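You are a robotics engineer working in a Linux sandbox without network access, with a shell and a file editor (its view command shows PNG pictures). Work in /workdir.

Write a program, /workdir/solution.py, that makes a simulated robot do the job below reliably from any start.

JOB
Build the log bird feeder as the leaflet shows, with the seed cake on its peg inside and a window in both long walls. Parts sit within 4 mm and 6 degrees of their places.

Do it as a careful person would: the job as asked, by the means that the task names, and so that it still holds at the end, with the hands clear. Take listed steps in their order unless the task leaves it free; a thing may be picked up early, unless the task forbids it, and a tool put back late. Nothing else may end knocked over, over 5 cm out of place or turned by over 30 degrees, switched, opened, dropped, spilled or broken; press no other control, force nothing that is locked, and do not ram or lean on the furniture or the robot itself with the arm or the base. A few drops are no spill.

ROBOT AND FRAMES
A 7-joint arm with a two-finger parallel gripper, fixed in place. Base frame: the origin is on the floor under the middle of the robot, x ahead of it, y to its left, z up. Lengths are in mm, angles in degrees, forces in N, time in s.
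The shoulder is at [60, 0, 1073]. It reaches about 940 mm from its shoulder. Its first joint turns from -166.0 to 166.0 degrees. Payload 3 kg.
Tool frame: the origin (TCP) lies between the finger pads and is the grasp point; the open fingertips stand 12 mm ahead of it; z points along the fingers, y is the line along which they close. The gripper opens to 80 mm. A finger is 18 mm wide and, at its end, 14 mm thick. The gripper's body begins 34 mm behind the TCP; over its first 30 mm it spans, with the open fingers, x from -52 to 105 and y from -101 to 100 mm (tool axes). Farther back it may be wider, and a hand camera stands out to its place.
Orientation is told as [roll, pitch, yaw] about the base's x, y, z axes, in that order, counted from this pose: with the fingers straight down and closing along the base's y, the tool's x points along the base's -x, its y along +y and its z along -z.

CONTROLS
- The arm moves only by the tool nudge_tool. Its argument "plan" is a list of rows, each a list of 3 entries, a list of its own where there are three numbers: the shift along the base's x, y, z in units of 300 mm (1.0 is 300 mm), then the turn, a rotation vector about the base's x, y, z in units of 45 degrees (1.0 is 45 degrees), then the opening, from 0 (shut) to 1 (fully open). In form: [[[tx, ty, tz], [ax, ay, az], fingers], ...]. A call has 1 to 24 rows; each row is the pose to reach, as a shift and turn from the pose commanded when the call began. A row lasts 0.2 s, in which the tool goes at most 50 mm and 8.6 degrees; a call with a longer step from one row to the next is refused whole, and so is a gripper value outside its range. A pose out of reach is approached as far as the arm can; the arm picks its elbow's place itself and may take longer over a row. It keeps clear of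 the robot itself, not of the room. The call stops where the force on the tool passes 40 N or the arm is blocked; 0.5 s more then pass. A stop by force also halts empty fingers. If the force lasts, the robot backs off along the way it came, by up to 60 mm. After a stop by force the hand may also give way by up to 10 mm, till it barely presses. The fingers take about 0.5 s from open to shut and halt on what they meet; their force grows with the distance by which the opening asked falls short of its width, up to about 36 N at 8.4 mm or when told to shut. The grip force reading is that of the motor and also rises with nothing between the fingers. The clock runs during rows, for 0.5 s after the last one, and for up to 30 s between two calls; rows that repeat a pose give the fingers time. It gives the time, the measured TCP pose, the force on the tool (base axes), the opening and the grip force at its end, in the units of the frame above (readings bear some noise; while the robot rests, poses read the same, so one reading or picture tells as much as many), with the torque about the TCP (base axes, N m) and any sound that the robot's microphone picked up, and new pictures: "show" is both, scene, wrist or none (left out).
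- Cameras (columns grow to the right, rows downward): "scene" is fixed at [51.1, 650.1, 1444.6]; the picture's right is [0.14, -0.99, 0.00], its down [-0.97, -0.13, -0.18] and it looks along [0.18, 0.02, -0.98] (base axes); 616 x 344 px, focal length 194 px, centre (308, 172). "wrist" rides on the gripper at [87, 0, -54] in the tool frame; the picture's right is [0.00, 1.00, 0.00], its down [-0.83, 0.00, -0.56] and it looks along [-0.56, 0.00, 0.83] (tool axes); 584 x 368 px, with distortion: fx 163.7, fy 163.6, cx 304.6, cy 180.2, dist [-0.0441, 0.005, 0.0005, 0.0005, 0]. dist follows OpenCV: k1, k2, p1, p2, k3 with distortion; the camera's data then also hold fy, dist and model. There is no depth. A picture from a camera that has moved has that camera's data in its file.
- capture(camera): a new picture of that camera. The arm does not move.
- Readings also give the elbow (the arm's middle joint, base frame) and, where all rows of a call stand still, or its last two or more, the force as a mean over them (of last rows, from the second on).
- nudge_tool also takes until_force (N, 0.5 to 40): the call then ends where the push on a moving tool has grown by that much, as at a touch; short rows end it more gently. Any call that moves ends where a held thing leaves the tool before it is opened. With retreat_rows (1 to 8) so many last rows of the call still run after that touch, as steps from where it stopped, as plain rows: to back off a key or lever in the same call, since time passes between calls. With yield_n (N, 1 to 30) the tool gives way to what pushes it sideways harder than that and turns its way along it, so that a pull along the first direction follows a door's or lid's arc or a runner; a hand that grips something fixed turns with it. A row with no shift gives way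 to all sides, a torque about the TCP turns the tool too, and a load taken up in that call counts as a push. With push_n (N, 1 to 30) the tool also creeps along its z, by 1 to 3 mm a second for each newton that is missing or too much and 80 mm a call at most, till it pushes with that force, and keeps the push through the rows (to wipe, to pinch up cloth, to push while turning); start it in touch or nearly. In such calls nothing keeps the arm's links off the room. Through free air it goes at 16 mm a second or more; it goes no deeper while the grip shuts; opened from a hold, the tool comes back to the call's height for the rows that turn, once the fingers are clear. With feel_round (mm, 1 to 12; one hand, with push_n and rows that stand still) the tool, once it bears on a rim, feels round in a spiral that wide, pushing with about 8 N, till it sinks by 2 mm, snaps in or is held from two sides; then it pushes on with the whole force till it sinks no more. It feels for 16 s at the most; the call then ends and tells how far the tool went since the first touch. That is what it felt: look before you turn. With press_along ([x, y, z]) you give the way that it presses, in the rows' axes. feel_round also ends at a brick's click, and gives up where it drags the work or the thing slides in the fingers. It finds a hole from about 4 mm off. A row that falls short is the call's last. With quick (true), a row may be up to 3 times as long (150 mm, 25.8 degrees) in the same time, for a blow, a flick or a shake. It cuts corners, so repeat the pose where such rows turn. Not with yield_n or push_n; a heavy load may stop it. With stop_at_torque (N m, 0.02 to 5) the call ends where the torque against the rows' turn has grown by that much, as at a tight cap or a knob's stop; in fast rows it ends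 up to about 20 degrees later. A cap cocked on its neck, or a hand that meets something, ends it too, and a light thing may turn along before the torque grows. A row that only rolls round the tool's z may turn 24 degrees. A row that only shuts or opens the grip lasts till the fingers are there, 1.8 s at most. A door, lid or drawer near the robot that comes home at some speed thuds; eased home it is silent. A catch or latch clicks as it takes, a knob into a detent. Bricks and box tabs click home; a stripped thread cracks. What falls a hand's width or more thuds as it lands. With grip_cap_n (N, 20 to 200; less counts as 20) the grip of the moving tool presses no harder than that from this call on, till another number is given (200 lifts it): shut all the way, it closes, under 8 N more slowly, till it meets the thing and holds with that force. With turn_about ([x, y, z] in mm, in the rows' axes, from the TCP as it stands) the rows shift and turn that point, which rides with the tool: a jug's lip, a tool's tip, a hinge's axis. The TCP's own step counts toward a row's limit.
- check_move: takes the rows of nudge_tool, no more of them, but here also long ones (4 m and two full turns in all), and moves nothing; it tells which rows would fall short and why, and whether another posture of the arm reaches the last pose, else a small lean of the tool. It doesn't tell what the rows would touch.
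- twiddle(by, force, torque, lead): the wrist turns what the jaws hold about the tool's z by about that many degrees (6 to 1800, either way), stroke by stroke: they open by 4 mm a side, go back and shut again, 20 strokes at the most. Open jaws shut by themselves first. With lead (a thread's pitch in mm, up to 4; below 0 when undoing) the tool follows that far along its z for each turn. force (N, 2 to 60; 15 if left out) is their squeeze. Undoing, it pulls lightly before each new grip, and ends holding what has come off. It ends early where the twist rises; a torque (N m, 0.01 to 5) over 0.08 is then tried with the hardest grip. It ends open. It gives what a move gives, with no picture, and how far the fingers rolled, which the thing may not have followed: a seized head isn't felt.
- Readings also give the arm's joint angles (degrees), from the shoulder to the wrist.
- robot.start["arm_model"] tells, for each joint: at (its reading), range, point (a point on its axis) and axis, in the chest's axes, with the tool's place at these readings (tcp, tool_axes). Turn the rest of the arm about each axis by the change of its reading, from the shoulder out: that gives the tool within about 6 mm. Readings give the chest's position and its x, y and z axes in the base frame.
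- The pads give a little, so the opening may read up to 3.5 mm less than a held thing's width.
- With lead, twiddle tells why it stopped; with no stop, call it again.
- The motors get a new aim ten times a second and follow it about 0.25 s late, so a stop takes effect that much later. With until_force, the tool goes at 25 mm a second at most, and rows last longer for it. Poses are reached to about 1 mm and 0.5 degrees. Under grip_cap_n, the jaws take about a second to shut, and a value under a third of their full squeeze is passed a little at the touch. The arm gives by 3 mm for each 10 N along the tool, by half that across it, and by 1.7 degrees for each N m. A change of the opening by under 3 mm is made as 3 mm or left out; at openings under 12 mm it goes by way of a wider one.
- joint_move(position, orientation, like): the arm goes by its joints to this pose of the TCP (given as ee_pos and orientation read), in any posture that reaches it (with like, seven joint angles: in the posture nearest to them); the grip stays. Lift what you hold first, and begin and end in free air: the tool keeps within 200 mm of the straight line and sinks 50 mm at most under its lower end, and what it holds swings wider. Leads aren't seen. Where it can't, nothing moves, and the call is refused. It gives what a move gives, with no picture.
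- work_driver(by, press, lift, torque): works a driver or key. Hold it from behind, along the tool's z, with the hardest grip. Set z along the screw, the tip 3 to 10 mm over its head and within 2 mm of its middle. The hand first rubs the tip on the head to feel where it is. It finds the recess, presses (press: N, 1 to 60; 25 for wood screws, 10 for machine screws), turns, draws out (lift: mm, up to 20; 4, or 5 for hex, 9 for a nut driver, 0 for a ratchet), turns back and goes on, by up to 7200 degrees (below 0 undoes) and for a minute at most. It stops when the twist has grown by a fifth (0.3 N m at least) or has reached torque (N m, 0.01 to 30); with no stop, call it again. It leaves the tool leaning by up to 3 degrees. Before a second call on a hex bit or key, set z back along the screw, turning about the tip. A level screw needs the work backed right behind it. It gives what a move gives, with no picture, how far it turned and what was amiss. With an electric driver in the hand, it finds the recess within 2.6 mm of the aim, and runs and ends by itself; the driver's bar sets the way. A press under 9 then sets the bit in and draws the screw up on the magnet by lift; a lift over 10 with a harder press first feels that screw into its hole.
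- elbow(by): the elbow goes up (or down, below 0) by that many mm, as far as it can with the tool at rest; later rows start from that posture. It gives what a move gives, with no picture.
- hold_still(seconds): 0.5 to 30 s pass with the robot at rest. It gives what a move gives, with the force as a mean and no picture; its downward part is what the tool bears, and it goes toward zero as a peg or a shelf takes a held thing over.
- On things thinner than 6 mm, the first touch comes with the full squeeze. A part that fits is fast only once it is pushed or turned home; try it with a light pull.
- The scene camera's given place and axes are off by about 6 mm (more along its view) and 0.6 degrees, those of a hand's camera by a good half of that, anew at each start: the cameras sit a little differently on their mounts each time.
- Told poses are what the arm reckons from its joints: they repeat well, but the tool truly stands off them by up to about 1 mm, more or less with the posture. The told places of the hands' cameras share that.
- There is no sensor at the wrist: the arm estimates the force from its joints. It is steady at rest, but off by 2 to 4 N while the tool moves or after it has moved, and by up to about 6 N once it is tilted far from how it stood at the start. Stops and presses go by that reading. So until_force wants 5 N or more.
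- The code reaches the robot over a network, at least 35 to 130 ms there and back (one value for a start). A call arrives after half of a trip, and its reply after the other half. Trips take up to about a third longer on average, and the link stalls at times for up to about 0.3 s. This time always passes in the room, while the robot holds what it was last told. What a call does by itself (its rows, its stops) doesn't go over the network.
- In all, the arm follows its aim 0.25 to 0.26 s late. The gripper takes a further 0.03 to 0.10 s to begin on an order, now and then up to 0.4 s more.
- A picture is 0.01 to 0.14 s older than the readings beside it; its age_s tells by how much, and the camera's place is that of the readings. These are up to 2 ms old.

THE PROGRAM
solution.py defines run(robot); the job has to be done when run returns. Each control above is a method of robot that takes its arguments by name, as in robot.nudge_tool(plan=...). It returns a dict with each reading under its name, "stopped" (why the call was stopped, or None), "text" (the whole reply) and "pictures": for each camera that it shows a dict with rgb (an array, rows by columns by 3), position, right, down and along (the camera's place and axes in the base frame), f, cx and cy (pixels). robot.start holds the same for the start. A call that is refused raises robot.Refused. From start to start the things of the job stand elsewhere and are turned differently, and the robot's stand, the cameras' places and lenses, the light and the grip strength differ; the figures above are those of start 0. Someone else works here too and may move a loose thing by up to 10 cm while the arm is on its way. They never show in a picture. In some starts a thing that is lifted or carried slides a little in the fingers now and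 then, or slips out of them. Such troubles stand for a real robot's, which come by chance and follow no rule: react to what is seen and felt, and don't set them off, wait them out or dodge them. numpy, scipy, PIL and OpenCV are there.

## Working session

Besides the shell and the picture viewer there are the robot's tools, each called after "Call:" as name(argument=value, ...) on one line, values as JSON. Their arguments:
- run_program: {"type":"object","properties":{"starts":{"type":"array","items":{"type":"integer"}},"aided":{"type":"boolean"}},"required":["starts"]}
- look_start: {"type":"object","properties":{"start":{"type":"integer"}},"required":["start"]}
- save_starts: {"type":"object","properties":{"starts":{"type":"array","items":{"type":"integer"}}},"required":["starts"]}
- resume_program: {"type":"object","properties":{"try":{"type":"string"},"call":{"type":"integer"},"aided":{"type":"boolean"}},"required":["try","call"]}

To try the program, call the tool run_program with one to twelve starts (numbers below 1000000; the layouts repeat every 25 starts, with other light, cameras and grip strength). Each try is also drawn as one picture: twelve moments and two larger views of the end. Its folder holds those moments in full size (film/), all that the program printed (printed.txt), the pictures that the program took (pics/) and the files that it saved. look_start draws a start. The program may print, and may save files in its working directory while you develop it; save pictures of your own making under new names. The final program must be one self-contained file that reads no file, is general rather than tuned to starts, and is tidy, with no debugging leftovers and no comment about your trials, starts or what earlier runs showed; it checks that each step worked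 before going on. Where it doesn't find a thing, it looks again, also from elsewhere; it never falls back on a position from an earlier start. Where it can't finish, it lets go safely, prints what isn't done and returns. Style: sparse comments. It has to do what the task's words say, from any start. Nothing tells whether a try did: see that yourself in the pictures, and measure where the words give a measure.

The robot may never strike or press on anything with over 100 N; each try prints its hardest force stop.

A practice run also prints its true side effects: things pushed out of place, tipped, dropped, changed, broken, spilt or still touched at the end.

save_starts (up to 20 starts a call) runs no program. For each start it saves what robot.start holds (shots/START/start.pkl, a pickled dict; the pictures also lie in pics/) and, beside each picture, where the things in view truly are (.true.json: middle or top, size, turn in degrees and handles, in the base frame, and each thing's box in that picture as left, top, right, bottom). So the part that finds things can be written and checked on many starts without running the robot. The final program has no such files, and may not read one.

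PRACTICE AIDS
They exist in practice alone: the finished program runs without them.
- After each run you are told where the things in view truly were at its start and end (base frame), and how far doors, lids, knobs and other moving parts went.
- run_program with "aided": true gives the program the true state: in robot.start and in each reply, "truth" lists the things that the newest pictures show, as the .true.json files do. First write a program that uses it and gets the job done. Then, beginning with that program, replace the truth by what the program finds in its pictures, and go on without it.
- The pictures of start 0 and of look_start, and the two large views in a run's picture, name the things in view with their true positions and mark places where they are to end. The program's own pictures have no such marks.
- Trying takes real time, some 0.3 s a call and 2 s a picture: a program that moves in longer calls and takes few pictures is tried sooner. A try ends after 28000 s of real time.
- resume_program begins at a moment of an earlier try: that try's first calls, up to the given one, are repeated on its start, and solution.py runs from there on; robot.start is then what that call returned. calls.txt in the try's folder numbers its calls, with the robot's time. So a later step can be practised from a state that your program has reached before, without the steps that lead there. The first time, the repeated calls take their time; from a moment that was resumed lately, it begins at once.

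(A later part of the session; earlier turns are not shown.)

```bash
cd /workdir; cat mk.sh; cat dev.txt; ./mk.sh; wc -l src/*.py solution.py; ls; ls runs 2>/dev/null | tail -5
```

```text
#!/bin/bash
cd /workdir; if [ "$1" = final ]; then cat src/[a-y]_*.py > solution.py; else cat src/[a-y]_*.py w/dev.py > solution.py; fi; python3 -m py_compile solution.py && wc -l solution.py
1937 solution.py
   232 src/a_shapes.py
   598 src/b_vision.py
   350 src/c_plan.py
   111 src/d_arm.py
   572 src/e_build.py
  1937 solution.py
  3800 total
__pycache__
bak
dev.txt
mk.sh
pics
resume.txt
runs
shots
solution.py
src
start0
w
044_start444
044_start445
044_start446
044_start447
044_start448
```

```bash
cd /workdir; cat src/a_shapes.py; cat src/c_plan.py
```

```text
"""Builds the log bird feeder in the leaflet's order, guided by the hand camera. Units: mm, degrees, N."""
import contextlib
import copy
import functools
import itertools
from collections import Counter, namedtuple

import cv2
import numpy as np
from numpy.linalg import inv
from scipy.optimize import least_squares
from scipy.spatial.transform import Rotation

X, Y, Z = np.eye(3)


# ---------------------------------------------------------------- poses

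def shift(x=0.0, y=0.0, z=0.0):
    pose = np.eye(4)
    pose[:3, 3] = x, y, z
    return pose


def turn(axis, angle=1.0):
    pose = np.eye(4)
    pose[:3, :3] = Rotation.from_rotvec(np.asarray(axis, float) * angle, degrees=True).as_matrix()
    return pose


def apply(pose, points):
    return np.asarray(points, float) @ pose[:3, :3].T + pose[:3, 3]


def gap(start, goal):
    """Shift and rotation vector from one pose to another, in base axes."""
    rotvec = Rotation.from_matrix(goal[:3, :3] @ start[:3, :3].T).as_rotvec(degrees=True)
    return goal[:3, 3] - start[:3, 3], rotvec


def moved(pose, step, rotvec=(0, 0, 0)):
    out = pose.copy()
    out[:3, :3] = turn(rotvec)[:3, :3] @ pose[:3, :3]
    out[:3, 3] += step
    return out


def norm(v):
    return np.linalg.norm(v, axis=-1)


def wrap(angle, period=360):
    return (angle + period / 2) % period - period / 2


def heading(v):
    return np.degrees(np.arctan2(v[1], v[0]))


def corner(a, b, opposite):
    """The angle between two sides of a triangle."""
    return np.degrees(np.arccos(np.clip((a * a + b * b - opposite ** 2) / (2 * a * b), -1, 1)))


# ---------------------------------------------------------------- solids, as lists of bounding planes

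def plane(normal, point):
    normal = np.array(normal, float) / norm(normal)
    return [*normal, normal @ point]


def box(xs, ys, zs):
    return [side for axis, span in zip((X, Y, Z), (xs, ys, zs))
            for side in ([*-axis, -min(span)], [*axis, max(span)])]


def cone(x, y, zs, radius, top=None, sides=18, squash=1.0):
    lean, scale = 0 if top is None else (radius - top) / (zs[1] - zs[0]), np.array([1, squash, 1])
    ring = [np.array([np.cos(a), np.sin(a), 0]) for a in np.arange(sides) * 2 * np.pi / sides]
    return [[0, 0, -1, -zs[0]], [0, 0, 1, zs[1]]] + [plane(d / scale + lean * Z, d * scale * radius + (x, y, zs[0])) for d in ring]


def log_solids(length, notch, window=0, y=0.0, z=12.0, sides=(1, -1)):
    """An octagonal log with its axis at (y, z); `window` is the side that is cut out, 1 for the top."""
    half, ys = length / 2, (y - 9, y + 9)
    bevels = [plane((0, a, b), (0, y + 4.5 * a, z + 12 * b)) for a in (1, -1) for b in (1, -1)]
    ramp = lambda d: [plane((-d * 13.4, 0, 7.2 * window), (d * 27, 0, z - 1.4 * window))]
    core = (z - 6 * window, z - 1.4 * window) if window else (z - 6 if -1 in sides else z - 1, z + 6)
    solids = [box((-half, half), ys, core)]
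    for s in sides:
        zs = (z + 6 * s, z + 12 * s)
        solids += [box((d * (notch + 9.5), d * half), ys, zs) + bevels for d in (1, -1)]
        if s == window:
            solids += [box((0, d * (notch - 9.5)), ys, zs) + bevels + ramp(d) for d in (1, -1)]
            solids += [box((0, d * half), ys, (z - 1.4 * s, z + 6 * s)) + ramp(d) for d in (1, -1)]
        else:
            solids.append(box((9.5 - notch, notch - 9.5), ys, zs) + bevels)
    return solids


def feet(half, notch, width, depth):
    spans = ((-half, -notch - 9.8), (9.8 - notch, notch - 9.8), (notch + 9.8, half))
    return [box(xs, (-width, width), (0, depth)) for xs in spans]


class Shape:
    """A union of coloured convex solids, with sample points on its edges and faces."""

    def __init__(self, *groups, rings=(), spacing=3.0):
        self.solids = [np.array(s, float) for _, solids in groups for s in solids]
        hues = [hue for hue, solids in groups for _ in solids]
        edges, faces, corners, skin = [], [], [], []
        for planes, hue in zip(self.solids, hues):
            ends = []
            for i, j, a, b in self.segments(planes):
                ends += [a, b]
                count = max(1, round(norm(b - a) / spacing))
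                along = (b - a) / norm(b - a)
                points = a + np.outer((np.arange(count) + 0.5) / count, b - a)
                edges += [(p, along, planes[i, :3], planes[j, :3]) for p in points[self.creased(points, planes[i, :3], along)]]
            corners += ends
            faces += [(p, side[:3], hue) for side in planes for p in self.face_points(planes, side, np.array(ends), 7, 14)]
            skin += [self.face_points(planes, side, np.array(ends), spacing, 200) for side in planes]
        for centre, radius in rings:
            for a in np.arange(12) * np.pi / 6:
                out = np.array([np.cos(a), np.sin(a), 0])
                edges.append((centre + radius * out, np.cross(Z, out), Z, -out))
        self.points, self.along, self.left, self.right = (np.array(column) for column in zip(*edges))
        self.rounded = (self.left * self.right).sum(1) > 0.92
        self.spots, self.normals, self.hues = (np.array(column) for column in zip(*faces))
        self.corners = np.unique(np.round(corners, 2), axis=0)
        self.skin = np.vstack(skin + [self.points, self.corners]).astype(np.float32)
        self.low, self.high = self.corners.min(0), self.corners.max(0)
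        self.middle = (self.low + self.high) / 2
        self.radius = norm(self.corners - self.middle).max()

    @staticmethod
    def segments(planes):
        for i, j in itertools.combinations(range(len(planes)), 2):
            along = np.cross(planes[i, :3], planes[j, :3])
            if norm(along) < 1e-6:
                continue
            along /= norm(along)
            point = np.linalg.solve([planes[i, :3], planes[j, :3], along], [planes[i, 3], planes[j, 3], 0])
            room, rate = planes[:, 3] - planes[:, :3] @ point, planes[:, :3] @ along
            if (room[abs(rate) < 1e-9] < -1e-6).any():
                continue
            first, last = (room[rate < -1e-9] / rate[rate < -1e-9]).max(), (room[rate > 1e-9] / rate[rate > 1e-9]).min()
            if last - first > 0.4:
                yield i, j, point + first * along, point + last * along

    def creased(self, points, normal, along):
        angles = (np.arange(48) + 0.5) * np.pi / 24
        circle = np.outer(np.cos(angles), normal) + np.outer(np.sin(angles), np.cross(along, normal))
        filled = (self.distance(points[:, None] + 0.15 * circle) < 1e-6).mean(1)
        return (abs(filled - 0.5) > 0.03) & (filled < 0.97)

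    def face_points(self, planes, side, corners, spacing, most):
        corners = corners[abs(corners @ side[:3] - side[3]) < 1e-4]
        if len(corners) < 3:
            return np.zeros((0, 3))
        u = np.cross(side[:3], Y if abs(side[0]) > 0.9 else X)
        axes = np.array([u, np.cross(side[:3], u)]) / norm(u)
        flat = corners @ axes.T
        ticks = [a + (b - a) * (np.arange(n) + 0.5) / n
                 for a, b in zip(flat.min(0), flat.max(0)) for n in [int(np.clip((b - a) / spacing, 1, most))]]
        points = np.array(list(itertools.product(*ticks))) @ axes + side[:3] * side[3]
        points = points[(points @ planes[:, :3].T < planes[:, 3] + 1e-4).all(1)]
        return points[self.distance(points + 0.3 * side[:3]) > 0]

    def distance(self, points):
        """A lower bound of the distance to the shape; below zero inside it."""
        return np.min([(points @ planes[:, :3].T - planes[:, 3]).max(-1) for planes in self.solids], axis=0)

    def hides(self, points, eye):
        hidden = np.zeros(len(points), bool)
        rays = eye - points
        rays[abs(rays) < 1e-9] = 1e-9
        a, b = (self.low - points) / rays, (self.high - points) / rays
        near = np.nonzero(np.maximum(np.minimum(a, b).max(1), 0) <= np.maximum(a, b).min(1) + 1e-6)[0]
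        points, rays = points[near], rays[near] / norm(rays[near])[:, None]
        for planes in self.solids if len(near) else ():
            rate = rays @ planes[:, :3].T
            reach = (planes[:, 3] - 0.03 - points @ planes[:, :3].T) / np.where(abs(rate) < 1e-9, 1e-9, rate)
            enter, leave = np.where(rate < -1e-9, reach, -1e9).max(1), np.where(rate > -1e-9, reach, 1e9).min(1)
            hidden[near] |= (enter < leave) & (leave > 0.4)
        return hidden


# ---------------------------------------------------------------- the kit

PALE, BOARD, RUST, DARK, SEED, RED, GREEN, MAT, PAPER = range(9)
SLOPE = 24.0


def gable_solids():
    solids = feet(82.8, 58, 9, 6)
    for d in (1, -1):
        roof = [plane((d * np.tan(np.radians(SLOPE)), 0, 1), (d * 82.8, 0, 15.6))]
        solids += [box((0, d * 82.8), (-9, 9), (6, 35.6)) + roof, box((d * 7.6, d * 82.8), (-9, 9), (35.6, 60)) + roof]
    return solids


def roof_solids():
    spans = ((-81.8, -48.35), (-39.65, 39.65), (48.35, 81.8))
    return ([box(xs, (-52.8, -20.4), (0, 6.5)) for xs in [(-81.8, 81.8)]] + [box(xs, (-20.4, -8.8), (0, 6.5)) for xs in spans]
            + [box((-81.8, 81.8), (-8.8, 52.8), (0, 6.5))])


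# Each part has x along its length and its origin under its middle; the floor's is under the cake's peg.
SHAPES = {
    "floor": Shape((BOARD, [box((-90, 90), (-105, 75), (0, 14.9))]),
                   (RUST, [s for y in (44, -44) for s in log_solids(166, 58, y=y, z=16, sides=(1,))]),
                   (PALE, [cone(0, 0, (14.9, 34.5), 3.9)] + [cone(x, -88, (14.9, 26.7), 2.9) for x in (40, -40)])),
    "cake": Shape((SEED, [cone(0, 0, (0, 23.5), 24.8, sides=30)]), rings=[(z * Z, 5.3) for z in (0, 23.5)]),
    "pinched cake": Shape((SEED, [cone(0, 0, (0.3, 23.5), 24.8, sides=30, squash=0.955)]), rings=[(z * Z, 5.1) for z in (0, 23.5)]),
    "short log": Shape((PALE, log_solids(138, 44))),
    "notch-up log": Shape((RUST, log_solids(166, 58, window=1))),
    "notch-down log": Shape((RUST, log_solids(166, 58, window=-1))),
    "perch": Shape((GREEN, [s for x in (40, -40) for s in (cone(x, 0, (0, 31.8), 7.9), cone(x, 0, (31.8, 34.9), 7.9, 4.9))]
                    + [box((-40, 40), (-4.8, 4.8), (18.6, 28.6))])),
    "gable": Shape((RUST, gable_solids()), (PALE, [cone(x, 0, (30, 47.6), 3) for x in (45, -45)])),
    "ridge": Shape((RED, feet(85.5, 44, 6.8, 7.6) + [box((-85.5, 85.5), (-6.8, 6.8), (7.6, 39.6))])),
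    "roof half": Shape((DARK, roof_solids()), (PALE, [box((-81.3, 81.3), (11.3, 22.6), (6.5, 19.4))])),
    "leaflet": Shape((PAPER, [box((-210, 210), (0, 300), (5, 265))
                              + [plane((0, d * 3 ** 0.5, 1), (0, 150, 264.8)) for d in (1, -1)]]), spacing=4),
}


def piece(kind):
    """The two kinds of window log are one piece, either way up."""
    return "window log" if kind.startswith("notch") else kind


# ---------------------------------------------------------------- the leaflet's steps

def roof_slot(side, raised=0):
    """A roof half on its pegs; with its eave raised by some degrees it rests on its upper edge."""
    return turn(Z, side) @ shift(45 + raised / 8, 0, 113.6 + 0.73 * raised) @ turn(Z, -90) @ turn(X, raised - SLOPE) @ shift(0, 14.6, -3.25)


def across(height):
    return [shift(x, 0, height) @ turn(Z, 90) for x in (58, -58)]


def lengthwise(height):
    return [shift(0, y, height) for y in (44, -44)]


# Each step has a kind, its places on the floor and the step that it rests on.
STEPS = [("cake", [shift(0, 0, 15)], None), ("short log", across(16.2), None), ("notch-up log", lengthwise(28.5), 1),
         ("short log", across(40.7), 2), ("notch-down log", lengthwise(53), 3), ("short log", across(65.2), 4),
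         ("perch", [shift(0, -88, 15)], None), ("gable", lengthwise(77.5), 5), ("ridge", [shift(0, 0, 106) @ turn(Z, 90)], 7),
         ("roof half", [roof_slot(0), roof_slot(180)], 7)]

# How wide each kind is in the fingers, how far from its middle it rests, how deep its seat is, and how high it may read when home.
Build = namedtuple("Build", "width span depth play")
BUILD = {"cake": Build(49.6, 0, 20, 1), "short log": Build(18, 44, 6, 1), "notch-up log": Build(18, 58, 6, 1),
         "notch-down log": Build(18, 58, 6, 1), "perch": Build(9.6, 40, 12, 1.4), "gable": Build(18, 58, 6, 0.2),
         "ridge": Build(13.6, 44, 21, 1.3), "roof half": Build(11.3, 44, 22, 1)}
Rest = namedtuple("Rest", "regrasps pose release")
STOCK = Counter(piece(kind) for kind, slots, _ in STEPS for _ in slots)

# The peg or post by which a part is turned up from its side: where and at what angle it is pinched, and its width.
PIVOTS = {"gable": ((46.5, 7, 54.6), 70, 6), "perch": ((40, 10, 10.2), 65, 15.8)}


@functools.cache
def rests(kind):
    """The ways that a part can lie: the regrasps to get it upright, its pose, and a pose from which it settles into that."""
    ways = [(0, 0, 0, 0)]
    if piece(kind) in ("short log", "window log", "ridge"):
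        rolls = (90, -90, 180) if kind == "ridge" else (90, -90, 180, 45, -45, 135, -135)
        ways += [(1, 0, 90, 0), (1, 0, -90, 0)] + [(2, roll, 0, 0) for roll in rolls]
    elif kind in PIVOTS:
        ways += [(0, 0, 0, 15), (0, 0, 0, -15), (1, 90, 0, 0), (1, -90, 0, 0)]
    return [Rest(regrasps, resting(kind, roll, pitch), resting(kind, roll + lean, pitch)) for regrasps, roll, pitch, lean in ways]


def best_rest(kind, tool, opening):
    """The way nearest to upright in which the part can be put down from this hold; long parts are stood on end on the way."""
    for rest in rests(kind):
        if (rest.release @ tool)[2, 2] < -UPRIGHT:
            lowest = apply(rest.release @ tool, hand_points(opening))[:, 2].min()
            if lowest > -3:
                return rest._replace(release=moved(rest.release, max(1 - lowest, 0) * Z))
    return Rest(3, None, None)


def variants(kind):
    """The ways to bring a part into its slot, as poses in the slot's frame with their costs."""
    if kind == "roof half":
        return [(inv(roof_slot(0)) @ roof_slot(0, raised), raised / 2) for raised in (0, 6, 12)]
    return [(turn(Z, angle), 0) for angle in range(0, 360, 15 if kind == "cake" else 180)]


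# ---------------------------------------------------------------- planning

SHOULDER = np.array([60, 0, 1073])
UPPER_ARM, FOREARM = 326.6, 392.8
DOWN = turn(Y, 180)
FINGER = Shape((0, finger_solids(0)[:2])).skin
BODY = Shape((0, [box((-32, 32), (-102, 102), (-100, -34)) + [plane((d * 12, 0, 10), (d * 22, 0, -34)) for d in (1, -1)],
                  box((-53, 0), (-40, 40), (-100, -46)), box((0, 80), (-16, 16), (-100, -46)),
                  box((68, 116), (-18, 18), (-95, -42))]), spacing=6).skin
WRIST = Shape((0, [cone(0, 0, (-260, -100), 60, sides=8)]), spacing=30).skin
SET_ASIDE = 15.0
UPRIGHT = 0.55  # the least downward share of the fingers' direction
Grasp = namedtuple("Grasp", "cost part tool roll width opening slide", defaults=[None] * 5)


@functools.lru_cache(64)
def hand_points(opening):
    finger = FINGER + opening / 2 * Y
    return np.vstack([BODY[BODY[:, 2] > -90], WRIST, finger, finger * (1, -1, 1)]).astype(np.float32)


def twist(poses):
< truncated lines 319-360 >
...st, points = strain(poses), hand_points(opening)
        for margin, price in ((least, np.inf), (3, 3), (6, 1)):
            open_ = np.nonzero(np.isfinite(cost))[0]
            cost[open_[self.room(poses[open_], points, margin) < margin - 0.1]] += price
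        return cost


def pinches(kind, rest):
    """Tool poses from above, across the part as it lies, with their costs and the part's width there."""
    shape, pad = SHAPES[kind], np.array(list(itertools.product(np.linspace(-7.5, 7.5, 6), [0], np.linspace(-4.5, 10.5, 6))))
    top, steps = apply(rest, shape.corners)[:, 2].max(), (shape.high[0] - 5) // 9
    for pitch in (0, 10, -10, 20, -20, 30, -30, 45, -45):
        lowest = 12 * np.cos(np.radians(pitch)) + 9 * np.sin(np.radians(abs(pitch))) + (9.2 if kind == "roof half" else 1.6)
        for x, z in [(0, 17)] if kind == "cake" else itertools.product(np.arange(-steps, steps + 1) * 9, np.arange(lowest, top + 9, 3)):
            pose = inv(rest) @ shift(x, 0, z) @ turn(Y, pitch) @ DOWN
            skin = apply(inv(pose), shape.skin)
            between = skin[(abs(skin[:, 0]) < 9) & (abs(skin[:, 2] - 3) < 9), 1]
            if len(between) and np.ptp(between) < 60:
                pose, width = pose @ shift(y=(between.min() + between.max()) / 2), round(np.ptp(between), 1)
                touching = (shape.distance(apply(pose, [pad + side * (width / 2 - 1) * Y for side in (1, -1)])) < 0).mean()
                if touching > 0.24:
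                    cost = 4 * (1 - touching) + 25 * max(0.38 - touching, 0) + (x / 35) ** 2 + (pitch / 14) ** 2
                    spins = [spin for spin, _ in variants(kind)] if kind == "cake" else [pose @ turn(Z, flip) @ inv(pose) for flip in (0, 180)]
                    yield from ((cost, spin @ pose, width) for spin in spins)
    if kind in PIVOTS and abs(rest[2, 1]) > 0.9:
        ((x, y, z), angle, width), side = PIVOTS[kind], np.sign(rest[2, 1])
        yield from ((5, shift(d * x, side * y, z) @ turn(Z, 90 * side) @ turn(Y, angle) @ DOWN, width) for d in (1, -1))


@functools.cache
def grips(kind):
    """Costs, tool poses in the part's frame, rolls against its faces, widths, openings, and the put-downs before it can be built in."""
    options = []
    for rest in [way.pose for way in rests(kind) if way.pose[2, 0] ** 2 < 0.5 and np.allclose(way.pose, way.release)]:
        itself = Relief([apply(rest, SHAPES[kind].skin)], 0, np.zeros(3), 250)
        for cost, pose, width in pinches(kind, rest):
            steady = pose[2, 2] < -0.93 and abs(pose[0, 3]) <= 0.66 * BUILD[kind].span + 0.1 and abs(width - BUILD[kind].width) < 1
            detours = 0 if steady else 1 + best_rest(kind, pose, round(width + 4)).regrasps
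            cost += max(10 - itself.room(rest @ pose[None], BODY, 2)[0], 0) / 2
            for roll in (0, 8, -8, 15, -15, 22, -22) if rest[2, 2] > 0.9 else [0]:
                tool, least = pose @ turn(X, roll), round(width + 6 + 0.6 * abs(roll))
                for opening in (least,) if roll else (least, least + 6):
                    if detours < 4 and itself.room(rest @ tool[None], hand_points(opening), 0 if roll else 1.5)[0] > 0.3:
                        options.append((cost + abs(roll) / 2, tool, roll, width, opening, max(detours, abs(roll) > 15)))
                        break
    return [np.array(column) for column in zip(*sorted(options, key=lambda o: o[0] + SET_ASIDE * o[5] ** 2))]


@functools.cache
def pushing_hands():
    """Poses of the shut hand, upright and tilted, with the fingertips just over the origin or over a board lying there."""
    hands = [turn(Z, towards) @ turn(Y, tilt) @ turn(Z, yaw) @ DOWN
             for tilt in (0, 20, 40) for towards in range(0, 360, 30 if tilt else 360) for yaw in range(0, 360, 30)]
    tips = np.array(list(itertools.product((-9, 9), (-14.5, 14.5), [12])))
    return np.array([moved(hand, (lift - apply(hand, tips)[:, 2].min()) * Z - 12 * hand[:3, 2] * (1, 1, 0)) for hand in hands for lift in (2, 9)])


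def pushed(part, spot, slide):
    """Roughly how a lying part moves when a spot of it is pushed along."""
    gyration, lever = 0.55 * part.shape.high[0], np.cross(spot - part.middle, slide)[2] / norm(slide)
    step = slide / (1 + (lever / gyration) ** 2)
    return shift(*part.middle + step) @ turn(Z, np.degrees(norm(step) * lever / gyration ** 2)) @ shift(*-part.middle)


class Scene:
    """What is known of the table: the house so far (its floor first), the loose parts and what else is in the way."""

    def __init__(self, table, floor, fixtures, ground):
        self.table, self.house, self.fixtures, self.ground = table, [floor], fixtures, ground
        self.loose, self.failed = [], []

    @property
    def floor(self):
        return self.house[0]

    def relief(self, parts, centre, **size):
        return Relief([p.skin for p in parts + self.fixtures] + [self.ground.clutter], self.table, centre, **size)

    def others(self, part):
        return [p for p in self.house + self.loose if p is not part]

    def planned(self, first, last):
        return [Part(kind, self.floor.pose @ slot) for kind, slots, _ in STEPS[first:last] for slot in slots]

    def open_slots(self, step):
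        return [slot for slot in STEPS[step][1] if not any(p.step == step and norm(p.slot[:3, 3] - slot[:3, 3]) < 1 for p in self.house)]

    def supports(self, step):
        return [p for p in self.house[1:] if p.step == STEPS[step][2]]

    def outermost(self):
        top = max((p.step for p in self.house[1:] if p.kind != "perch"), default=None)
        return [p for p in self.house[1:] if p.step == top or p.kind == "perch"]

    def doubt(self, poses):
        """A cost for tool poses like those that the hand has failed at."""
        alike = [(norm(poses[:, :3, 3] - pose[:3, 3]) < 20) & ((poses[:, :3, :3] * pose[:3, :3]).sum((1, 2)) > 2.992) for pose in self.failed]
        return 6.0 * np.sum(alike, axis=0) ** 2

    def seat_costs(self, site, kind, slots, tools, margin):
        """The cost of building with each grasp, by slot and variant."""
        cost = lambda poses: site.crowding(poses, BUILD[kind].width + 3, margin) + self.doubt(poses)
        return np.array([[price + cost(self.floor.pose @ slot @ variant @ tools) for variant, price in variants(kind)] for slot in slots])

    def grasp(self, part, obstacles, slots=()):
        """The best grasp of the part; it costs dearly if the part has to be put down on its way into a slot."""
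        costs, poses, rolls, widths, openings, detours = grips(part.kind)
        around, itself = self.relief(obstacles, part.middle), Relief([part.skin], self.table, part.middle, 200)
        site = self.relief(obstacles, self.floor.middle) if slots else None
        costs = costs + SET_ASIDE * detours ** 2 + 1e3 * np.isinf(strain(part.pose @ poses)) + self.doubt(part.pose @ poses)
        order = np.argsort(costs, kind="stable")
        best = Grasp(np.inf, part)
        for chunk in np.array_split(order, len(order) // 60 + 1):
            if costs[chunk[0]] >= min(best.cost, 1e3):
                break
            for opening, roll in set(zip(openings[chunk], rolls[chunk])):
                chosen = chunk[(openings[chunk] == opening) & (rolls[chunk] == roll)]
                chosen = chosen[itself.room(part.pose @ poses[chosen], hand_points(opening), 0) > 0]
                total = costs[chosen] + around.crowding(part.pose @ poses[chosen], opening)
                if site:
                    fit_for = np.nonzero((detours[chosen] == 0) & (total < best.cost))[0]
                    holds = poses[chosen[fit_for]] @ turn(X, -roll)
                    total[fit_for] += self.seat_costs(site, part.kind, slots, holds, 1).min((0, 1)).clip(max=SET_ASIDE)
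                if len(total) and total.min() < best.cost:
                    best = Grasp(total.min(), part, poses[chosen[total.argmin()]], roll, widths[chosen[total.argmin()]], opening)
        for wider in (8, 8) if best.tool is not None else ():
            if min(relief.room(part.pose @ best.tool[None], hand_points(best.opening + wider), 3)[0] for relief in (around, itself)) > 1:
                best = best._replace(opening=best.opening + wider)
        return best

    def seat_for(self, part, held, slots):
        """The slot and the variant that suit this hold; None if there is no such."""
        tool = inv(held)
        if abs(tool[0, 3]) > 0.66 * BUILD[part.kind].span + 8 or tool[2, 2] > -0.88 or abs(tool[2, 1]) > 0.1:
            return None
        costs = self.seat_costs(self.relief(self.others(part), self.floor.middle), part.kind, slots, tool[None], 0)[..., 0]
        slot, variant = np.unravel_index(costs.argmin(), costs.shape)
        return (slots[slot], variants(part.kind)[variant][0]) if costs.min() < SET_ASIDE else None

    def next_grasp(self, part, slots=(), avoid=()):
        """A grasp of the part or, if it is hemmed in, of a loose part that has to go first."""
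        direct = self.grasp(part, self.others(part), slots)
        if direct.tool is not None or len(avoid) > 1:
            return direct
        neighbours = [p for p in part.near(self.loose) if p not in avoid]
        groups = [[p] for p in neighbours] + [list(pair) for pair in itertools.combinations(neighbours, 2)]
        if np.isfinite(self.grasp(part, self.house).cost):
            for group in sorted(groups, key=lambda g: sum(norm(p.middle - part.middle) for p in g))[:12]:
                if np.isfinite(self.grasp(part, [p for p in self.others(part) if p not in group]).cost):
                    first = self.next_grasp(group[0], (), avoid + (part,))
                    if first.tool is not None:
                        return first._replace(cost=first.cost + 2 * SET_ASIDE)
        return direct

    def push(self, part):
        """Where to set the shut fingers beside a part that can't be grasped, and the slide that takes it to where it can."""
        others, best, half = self.others(part), Grasp(np.inf, part), part.shape.high[0]
        around, itself = self.relief(others, part.middle), Relief([part.skin], self.table, part.middle, 200)
        centre = shift(*part.middle[:2], self.table) @ turn(Z, heading(part.pose[:, 0]))
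        lying = centre @ resting(part.kind) if part.propped else part.pose
        for angle, x in [(0, 0), (180, 0), *itertools.product((90, -90, 60, 120, -60, -120), half * np.array([0, 0.5, -0.5, 0.85, -0.85]))]:
            way, hands = (centre @ turn(Z, angle))[:3, 0], centre @ shift(x) @ pushing_hands()
            poses = np.array([shift(*-back * way) @ hands for back in range(int(half) + 30, -20, -4)])
            first_touch = np.argmin([itself.room(row, hand_points(0)[::4], 3) > 0 for row in poses], axis=0)
            starts = poses[first_touch - 1, np.arange(len(hands))][first_touch > 0]
            starts = starts[itself.room(starts, hand_points(0), 2) > 0]
            costs = around.crowding(starts, 0) + self.doubt(starts) + 20 * (1 + starts[:, 2, 2]) + abs(x) / 20 + 4 * (angle % 90 > 0)
            starts, costs = starts[np.argsort(costs)[:40]], np.sort(costs)[:40]
            for length in range(30, 61 if x else 181, 30):
                motion = pushed(part, apply(centre, x * X), length * way)
                costs = np.maximum(costs, around.crowding(shift(*length * way) @ starts, 0))
                if (costs.min(initial=np.inf) >= best.cost or around.room(motion[None], part.skin[::20] + 3 * Z, 0)[0] < 0
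                        or not self.ground.holds(apply(motion, part.middle + 20 * np.array([X, -X, Y, -Y])))):
                    break
                total = costs.min() + length / 15 + self.grasp(Part(part.kind, motion @ lying), others).cost
                if total < best.cost:
                    best = Grasp(total, part, inv(part.pose) @ starts[costs.argmin()], opening=0, slide=length * way)
        return best

    def endangered(self, step, spared):
        """A loose part that the hand could hardly get at once this step is built."""
        coming = self.planned(step, step + 1)
        for part in self.floor.near(self.loose, 60):
            if part is not spared:
                later = [p for p in part.near(self.loose) if turn_of(p.kind, step) >= turn_of(part.kind, step) and p is not spared]
                if self.grasp(part, self.house + coming + later).cost > self.grasp(part, self.house + later).cost + 8:
                    return part
        return None

    def free_spot(self, part, held, opening, step):
        """A Rest on the bare mat, as upright as the hold allows, where the part can be picked up well when its turn comes."""
        centre, rest = self.floor.middle, best_rest(part.kind, inv(held), opening)
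        if rest.pose is None:
            return None
        now = self.relief(self.others(part), centre, extent=800, cell=4.0)
        later = self.relief(self.others(part) + self.planned(step, turn_of(part.kind, step, last=True) + 1), centre, extent=800, cell=4.0)
        points = self.ground.mosaic.points[::2, ::2][self.ground.mat[::2, ::2]]
        points = points[abs(norm(points[:, :2] - SHOULDER[:2]) - 560) < 200]
        places = np.tile([turn(Z, yaw) for yaw in range(0, 360, 15)], (len(points), 1, 1))
        places[:, :3, 3] = np.repeat(points, 24, axis=0)
        tool, hand = rest.release @ inv(held), part.pose @ inv(held)
        costs = norm(places[:, :2, 3] - part.pose[:2, 3]) / 60 + abs(twist(places @ tool) - twist(hand)) / 90
        costs += strain(places @ tool) + self.doubt(places @ tool) + np.maximum(300 - norm(places[:, :2, 3] - centre[:2]), 0) / 30
        outline = apply(rest.pose, part.shape.skin[::len(part.shape.skin) // 60]) * (1, 1, 0) + Z
        _, tools, _, _, openings, detours = grips(part.kind)
        tools = rest.pose @ tools
        usual = np.nonzero((detours <= rest.regrasps) & (tools[:, 2, 2] < -UPRIGHT))[0]
        itself = Relief([apply(rest.pose, part.shape.skin)], 0, np.zeros(3), 250)
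        usual = list(itertools.islice((k for k in usual if itself.room(tools[None, k], hand_points(openings[k]), 0)[0] > 0.3), 4))
        for margin in (32, 24, 12):
            for chunk in np.array_split(places[np.argsort(costs)[:np.isfinite(costs).sum()]], 200):
                chunk = chunk[self.ground.holds(outline @ chunk[:, :3, :3].transpose(0, 2, 1) + chunk[:, None, :3, 3])]
                chunk = chunk[later.room(chunk, outline, margin) > 0]
                chunk = chunk[now.room(chunk @ tool, hand_points(opening + 4), 8) > 0]
                easy = [(strain(chunk @ tools[k]) < 2) & (later.room(chunk @ tools[k], hand_points(openings[k] + 4), 12) > 0) for k in usual]
                for place in chunk[np.any(easy, axis=0)]:
                    return rest._replace(pose=place @ rest.pose, release=place @ rest.release)
        return None


def turn_of(kind, step, last=False):
    """The next step, or the last, that takes a part of this kind."""
    return ([k for k in range(step, len(STEPS)) if STEPS[k][0] == kind] or [step])[-last]
```

Call:
run_program(starts=[452,470,467,449,450,451,453,454,455,456,457,458])

```text
start 452: the program ran to its end; ended at 591 s after 381 calls; force stops 0; side effects: none; picture: runs/045_start452/film.png
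truly, at the start (base frame, mm): 
truly, at the end (base frame, mm): feeder floor middle [377.0, 402.0, 758.0], turned -90.0 degrees; gable middle [348.0, 402.0, 842.0], turned 89.0 degrees; roof half middle [391.0, 340.0, 854.0], turned -91.0 degrees; gable middle [436.0, 401.0, 842.0], turned 89.0 degrees; roof half middle [393.0, 464.0, 854.0], turned 89.0 degrees; ridge beam middle [392.0, 402.0, 866.0], turned 179.0 degrees; leaflet middle [684.0, 587.0, 873.0], turned -43.0 degrees
The bird feeder is built.
real 1131 s, 103 pictures

start 470: the program ran to its end; ended at 720 s after 448 calls; force stops 0; side effects: none; picture: runs/045_start470/film.png
truly, at the start (base frame, mm): feeder floor middle [475.0, 324.0, 758.0], turned 79.0 degrees; seed cake middle [551.0, 144.0, 752.0], turned -57.0 degrees; short log middle [37.0, 468.0, 752.0], turned -45.0 degrees; short log middle [112.0, 561.0, 752.0], turned 58.0 degrees; window log middle [287.0, 766.0, 752.0], turned -54.0 degrees; window log middle [172.0, 684.0, 752.0], turned -57.0 degrees; short log middle [162.0, 482.0, 752.0], turned 45.0 degrees; short log middle [206.0, 439.0, 752.0], turned 48.0 degrees; window log middle [269.0, 615.0, 752.0], turned 40.0 degrees; window log middle [300.0, 584.0, 752.0], turned 44.0 degrees; short log middle [235.0, 408.0, 752.0], turned 45.0 degrees; short log middle [303.0, 252.0, 752.0], turned -33.0 degrees; gable middle [353.0, 539.0, 764.0], turned 44.0 degrees; roof half middle [681.0, 225.0, 750.0], turned 135.0 degrees; gable middle [335.0, 435.0, 764.0], turned 55.0 degrees; roof half middle [814.0, 147.0, 750.0], turned -25.0 degrees
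truly, at the end (base frame, mm): feeder floor middle [474.0, 324.0, 758.0], turned 79.0 degrees; short log middle [447.0, 271.0, 817.0], turned -12.0 degrees; short log middle [470.0, 384.0, 817.0], turned 169.0 degrees; window log middle [416.0, 336.0, 780.0], turned -101.0 degrees; short log middle [448.0, 271.0, 793.0], turned 169.0 degrees; short log middle [471.0, 385.0, 793.0], turned 169.0 degrees; window log middle [416.0, 336.0, 805.0], turned 79.0 degrees; short log middle [448.0, 271.0, 768.0], turned 169.0 degrees; short log middle [470.0, 385.0, 768.0], turned 169.0 degrees; gable middle [416.0, 336.0, 842.0], turned 79.0 degrees; roof half middle [446.0, 267.0, 854.0], turned -102.0 degrees; gable middle [502.0, 318.0, 842.0], turned 78.0 degrees; roof half middle [471.0, 388.0, 854.0], turned 78.0 degrees; ridge beam middle [459.0, 327.0, 866.0], turned -12.0 degrees; leaflet middle [691.0, 558.0, 873.0], turned -58.0 degrees
The bird feeder is built.
real 1279 s, 121 pictures

start 467: the program ran to its end; ended at 610 s after 386 calls; force stops 0; side effects: none; picture: runs/045_start467/film.png
truly, at the start (base frame, mm): 
truly, at the end (base frame, mm): feeder floor middle [451.0, 439.0, 758.0], turned -43.0 degrees; gable middle [433.0, 420.0, 842.0], turned 138.0 degrees; roof half middle [508.0, 411.0, 854.0], turned -42.0 degrees; gable middle [491.0, 486.0, 842.0], turned 138.0 degrees; roof half middle [416.0, 494.0, 854.0], turned 138.0 degrees; ridge beam middle [462.0, 452.0, 866.0], turned -132.0 degrees; leaflet middle [680.0, 603.0, 873.0], turned -42.0 degrees
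The bird feeder is built.
real 1098 s, 99 pictures

start 449: the program ran to its end; ended at 769 s after 460 calls; force stops 0; side effects: none; picture: runs/045_start449/film.png
truly, at the start (base frame, mm): feeder floor middle [470.0, 343.0, 758.0], turned -45.0 degrees; seed cake middle [645.0, 102.0, 752.0], turned 120.0 degrees; short log middle [89.0, 564.0, 752.0], turned 44.0 degrees; short log middle [147.0, 486.0, 752.0], turned -109.0 degrees; window log middle [311.0, 824.0, 752.0], turned 113.0 degrees; window log middle [250.0, 656.0, 752.0], turned 30.0 degrees; short log middle [152.0, 719.0, 752.0], turned 33.0 degrees; short log middle [187.0, 394.0, 752.0], turned 20.0 degrees; window log middle [307.0, 625.0, 752.0], turned 46.0 degrees; window log middle [335.0, 599.0, 752.0], turned 45.0 degrees; short log middle [302.0, 274.0, 752.0], turned -96.0 degrees; short log middle [251.0, 361.0, 752.0], turned 45.0 degrees; gable middle [431.0, 539.0, 764.0], turned -151.0 degrees; roof half middle [668.0, 278.0, 750.0], turned -39.0 degrees; gable middle [570.0, 462.0, 764.0], turned 120.0 degrees; roof half middle [825.0, 181.0, 750.0], turned 167.0 degrees
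truly, at the end (base frame, mm): feeder floor middle [470.0, 343.0, 758.0], turned -45.0 degrees; gable middle [512.0, 383.0, 842.0], turned -45.0 degrees; roof half middle [524.0, 308.0, 854.0], turned -46.0 degrees; gable middle [449.0, 322.0, 842.0], turned 134.0 degrees; roof half middle [437.0, 396.0, 854.0], turned 134.0 degrees; ridge beam middle [481.0, 352.0, 866.0], turned 44.0 degrees; leaflet middle [669.0, 618.0, 873.0], turned -46.0 degrees
The bird feeder is built.
real 1534 s, 109 pictures

start 450: the program ran to its end; ended at 615 s after 371 calls; force stops 0; side effects: none; picture: runs/045_start450/film.png
truly, at the start (base frame, mm): feeder floor middle [406.0, 503.0, 758.0], turned -131.0 degrees; seed cake middle [406.0, 289.0, 752.0], turned -23.0 degrees; short log middle [-73.0, 679.0, 752.0], turned -158.0 degrees; short log middle [3.0, 605.0, 752.0], turned -137.0 degrees; window log middle [73.0, 826.0, 752.0], turned 77.0 degrees; window log middle [143.0, 739.0, 752.0], turned 43.0 degrees; short log middle [58.0, 553.0, 752.0], turned 76.0 degrees; short log middle [217.0, 349.0, 752.0], turned -69.0 degrees; window log middle [175.0, 691.0, 752.0], turned 50.0 degrees; window log middle [222.0, 680.0, 752.0], turned 45.0 degrees; short log middle [126.0, 504.0, 752.0], turned 52.0 degrees; short log middle [146.0, 456.0, 752.0], turned 47.0 degrees; gable middle [253.0, 642.0, 764.0], turned -135.0 degrees; roof half middle [552.0, 381.0, 750.0], turned -38.0 degrees; gable middle [297.0, 624.0, 764.0], turned 46.0 degrees; roof half middle [725.0, 306.0, 750.0], turned -110.0 degrees
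truly, at the end (base frame, mm): feeder floor middle [406.0, 503.0, 758.0], turned -131.0 degrees; gable middle [450.0, 464.0, 842.0], turned -131.0 degrees; roof half middle [457.0, 540.0, 854.0], turned 49.0 degrees; gable middle [384.0, 521.0, 842.0], turned 49.0 degrees; roof half middle [376.0, 446.0, 854.0], turned -131.0 degrees; ridge beam middle [417.0, 493.0, 866.0], turned -41.0 degrees; perch middle [351.0, 551.0, 773.0], turned -131.0 degrees; leaflet middle [532.0, 723.0, 873.0], turned -37.0 degrees
The bird feeder is built.
real 1177 s, 100 pictures

start 451: the program ran to its end; ended at 834 s after 509 calls; force stops 0; side effects: none; picture: runs/045_start451/film.png
truly, at the start (base frame, mm): 
truly, at the end (base frame, mm): feeder floor middle [616.0, -90.0, 758.0], turned 10.0 degrees; short log middle [556.0, -86.0, 768.0], turned 100.0 degrees; window log middle [621.0, -120.0, 780.0], turned 10.0 degrees; short log middle [671.0, -66.0, 817.0], turned -80.0 degrees; short log middle [557.0, -87.0, 793.0], turned 100.0 degrees; window log middle [622.0, -120.0, 805.0], turned -170.0 degrees; short log middle [671.0, -67.0, 793.0], turned 100.0 degrees; short log middle [671.0, -66.0, 768.0], turned -80.0 degrees; gable middle [606.0, -33.0, 842.0], turned 10.0 degrees; roof half middle [674.0, -65.0, 854.0], turned 10.0 degrees; gable middle [621.0, -120.0, 842.0], turned 10.0 degrees; roof half middle [553.0, -88.0, 854.0], turned -170.0 degrees; ridge beam middle [613.0, -76.0, 866.0], turned -80.0 degrees; perch middle [628.0, -163.0, 773.0], turned 10.0 degrees; leaflet middle [906.0, -39.0, 873.0], turned -92.0 degrees
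The bird feeder is built.
real 1495 s, 133 pictures

start 453: the program ran to its end; ended at 549 s after 294 calls; force stops 0; side effects: none; picture: runs/045_start453/film.png
truly, at the start (base frame, mm): feeder floor middle [530.0, 122.0, 758.0], turned 90.0 degrees; seed cake middle [664.0, -88.0, 752.0], turned -11.0 degrees; short log middle [215.0, 404.0, 752.0], turned 51.0 degrees; short log middle [216.0, 333.0, 752.0], turned 48.0 degrees; window log middle [381.0, 658.0, 752.0], turned 68.0 degrees; window log middle [413.0, 543.0, 752.0], turned 62.0 degrees; short log middle [129.0, 424.0, 752.0], turned 30.0 degrees; short log middle [282.0, 268.0, 752.0], turned 18.0 degrees; window log middle [404.0, 429.0, 752.0], turned 51.0 degrees; window log middle [434.0, 397.0, 752.0], turned 45.0 degrees; short log middle [345.0, 215.0, 752.0], turned 48.0 degrees; short log middle [378.0, 195.0, 752.0], turned 45.0 degrees; gable middle [471.0, 384.0, 764.0], turned 43.0 degrees; roof half middle [748.0, 32.0, 750.0], turned -34.0 degrees; gable middle [671.0, 277.0, 764.0], turned -42.0 degrees; roof half middle [945.0, -9.0, 750.0], turned -50.0 degrees
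truly, at the end (base frame, mm): feeder floor middle [531.0, 122.0, 758.0], turned 90.0 degrees; seed cake middle [516.0, 122.0, 768.0], turned 135.0 degrees; short log middle [516.0, 181.0, 793.0], turned 0.0 degrees; short log middle [516.0, 181.0, 768.0], turned 0.0 degrees; window log middle [560.0, 123.0, 781.0], turned 90.0 degrees; window log middle [472.0, 123.0, 781.0], turned 90.0 degrees; short log middle [515.0, 65.0, 793.0], turned 0.0 degrees; short log middle [516.0, 65.0, 768.0], turned 0.0 degrees; window log middle [472.0, 123.0, 805.0], turned 90.0 degrees; window log middle [388.0, 392.0, 823.0], turned 11.0 degrees; short log middle [345.0, 215.0, 752.0], turned 48.0 degrees; short log middle [378.0, 195.0, 752.0], turned 45.0 degrees; gable middle [471.0, 384.0, 764.0], turned 43.0 degrees; roof half middle [748.0, 32.0, 750.0], turned -34.0 degrees; gable middle [671.0, 277.0, 764.0], turned -42.0 degrees; roof half middle [945.0, -9.0, 750.0], turned -50.0 degrees
Stopped: no notch-down log was found. Not built in: 1 x notch-down log, 2 x short log, 1 x perch, 2 x gable, 1 x ridge, 2 x roof half.
real 986 s, 96 pictures

start 454: the program ran to its end; ended at 634 s after 407 calls; force stops 0; side effects: none; picture: runs/045_start454/film.png
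truly, at the start (base frame, mm): feeder floor middle [359.0, 496.0, 758.0], turned 100.0 degrees; seed cake middle [436.0, 322.0, 752.0], turned 129.0 degrees; short log middle [-99.0, 311.0, 752.0], turned -34.0 degrees; short log middle [-145.0, 571.0, 752.0], turned 47.0 degrees; window log middle [-2.0, 735.0, 752.0], turned -82.0 degrees; window log middle [-23.0, 501.0, 752.0], turned 97.0 degrees; short log middle [52.0, 351.0, 752.0], turned 83.0 degrees; short log middle [197.0, 337.0, 752.0], turned 104.0 degrees; window log middle [24.0, 543.0, 752.0], turned 90.0 degrees; window log middle [70.0, 549.0, 752.0], turned 96.0 degrees; short log middle [118.0, 339.0, 752.0], turned 101.0 degrees; short log middle [301.0, 297.0, 752.0], turned 139.0 degrees; gable middle [120.0, 526.0, 764.0], turned -85.0 degrees; roof half middle [545.0, 508.0, 750.0], turned 0.0 degrees; gable middle [202.0, 584.0, 764.0], turned 76.0 degrees; roof half middle [675.0, 584.0, 750.0], turned 176.0 degrees
truly, at the end (base frame, mm): feeder floor middle [359.0, 495.0, 758.0], turned 100.0 degrees; gable middle [299.0, 483.0, 842.0], turned -80.0 degrees; roof half middle [332.0, 552.0, 854.0], turned 100.0 degrees; gable middle [386.0, 499.0, 842.0], turned 100.0 degrees; roof half middle [353.0, 430.0, 854.0], turned -79.0 degrees; ridge beam middle [342.0, 491.0, 866.0], turned -170.0 degrees; perch middle [430.0, 508.0, 773.0], turned 100.0 degrees
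The bird feeder is built.
real 1194 s, 105 pictures

start 455: the program ran to its end; ended at 717 s after 449 calls; force stops 0; side effects: none; picture: runs/045_start455/film.png
truly, at the start (base frame, mm): 
truly, at the end (base frame, mm): feeder floor middle [407.0, 517.0, 758.0], turned 64.0 degrees; window log middle [435.0, 505.0, 780.0], turned 64.0 degrees; short log middle [370.0, 472.0, 793.0], turned 154.0 degrees; short log middle [369.0, 471.0, 768.0], turned -26.0 degrees; gable middle [355.0, 543.0, 842.0], turned 64.0 degrees; roof half middle [368.0, 468.0, 854.0], turned -116.0 degrees; gable middle [434.0, 505.0, 842.0], turned 64.0 degrees; roof half middle [421.0, 580.0, 854.0], turned 65.0 degrees; ridge beam middle [394.0, 524.0, 866.0], turned -26.0 degrees; perch middle [473.0, 485.0, 773.0], turned -116.0 degrees; leaflet middle [543.0, 717.0, 873.0], turned -45.0 degrees
The bird feeder is built.
real 1318 s, 126 pictures

start 456: the program ran to its end; ended at 574 s after 386 calls; force stops 0; side effects: none; picture: runs/045_start456/film.png
truly, at the start (base frame, mm): 
truly, at the end (base frame, mm): feeder floor middle [316.0, 326.0, 758.0], turned -132.0 degrees; short log middle [289.0, 273.0, 817.0], turned 138.0 degrees; short log middle [366.0, 359.0, 817.0], turned 138.0 degrees; window log middle [294.0, 346.0, 780.0], turned 48.0 degrees; short log middle [288.0, 273.0, 793.0], turned -42.0 degrees; short log middle [366.0, 359.0, 793.0], turned 138.0 degrees; window log middle [295.0, 346.0, 805.0], turned 48.0 degrees; short log middle [365.0, 360.0, 768.0], turned -42.0 degrees; gable middle [360.0, 287.0, 842.0], turned 48.0 degrees; roof half middle [369.0, 362.0, 854.0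], turned 48.0 degrees; gable middle [294.0, 346.0, 842.0], turned 48.0 degrees; roof half middle [285.0, 270.0, 854.0], turned -132.0 degrees; ridge beam middle [328.0, 316.0, 866.0], turned -42.0 degrees; perch middle [262.0, 375.0, 773.0], turned -132.0 degrees
The bird feeder is built.
real 1088 s, 103 pictures

start 457: the program ran to its end; ended at 741 s after 459 calls; force stops 0; side effects: none; picture: runs/045_start457/film.png
truly, at the start (base frame, mm): 
truly, at the end (base frame, mm): feeder floor middle [422.0, 522.0, 758.0], turned -30.0 degrees; gable middle [451.0, 574.0, 842.0], turned 151.0 degrees; roof half middle [375.0, 566.0, 854.0], turned 150.0 degrees; gable middle [408.0, 497.0, 842.0], turned 150.0 degrees; roof half middle [483.0, 505.0, 854.0], turned -29.0 degrees; ridge beam middle [429.0, 535.0, 866.0], turned -120.0 degrees; leaflet middle [604.0, 664.0, 873.0], turned -47.0 degrees
The bird feeder is built.
real 1365 s, 120 pictures

start 458: the program ran to its end; ended at 688 s after 419 calls; force stops 0; side effects: none; picture: runs/045_start458/film.png
truly, at the start (base frame, mm): feeder floor middle [429.0, 286.0, 758.0], turned -43.0 degrees; seed cake middle [577.0, 243.0, 752.0], turned -45.0 degrees; short log middle [134.0, 589.0, 752.0], turned 46.0 degrees; short log middle [165.0, 548.0, 752.0], turned 40.0 degrees; window log middle [302.0, 738.0, 752.0], turned 73.0 degrees; window log middle [204.0, 813.0, 752.0], turned 56.0 degrees; short log middle [203.0, 522.0, 752.0], turned 45.0 degrees; short log middle [225.0, 482.0, 752.0], turned 41.0 degrees; window log middle [332.0, 635.0, 752.0], turned 45.0 degrees; window log middle [368.0, 603.0, 752.0], turned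 45.0 degrees; short log middle [94.0, 660.0, 752.0], turned 69.0 degrees; short log middle [305.0, 432.0, 752.0], turned -85.0 degrees; gable middle [387.0, 570.0, 764.0], turned 45.0 degrees; roof half middle [710.0, 303.0, 750.0], turned -49.0 degrees; gable middle [529.0, 539.0, 764.0], turned 95.0 degrees; roof half middle [767.0, 115.0, 750.0], turned -5.0 degrees
truly, at the end (base frame, mm): feeder floor middle [429.0, 287.0, 758.0], turned -43.0 degrees; gable middle [410.0, 268.0, 842.0], turned 137.0 degrees; roof half middle [486.0, 258.0, 854.0], turned -43.0 degrees; gable middle [470.0, 332.0, 842.0], turned 137.0 degrees; roof half middle [396.0, 343.0, 854.0], turned 137.0 degrees; ridge beam middle [440.0, 300.0, 866.0], turned -133.0 degrees; perch middle [379.0, 234.0, 773.0], turned -43.0 degrees
The bird feeder is built.
real 1223 s, 115 pictures
```

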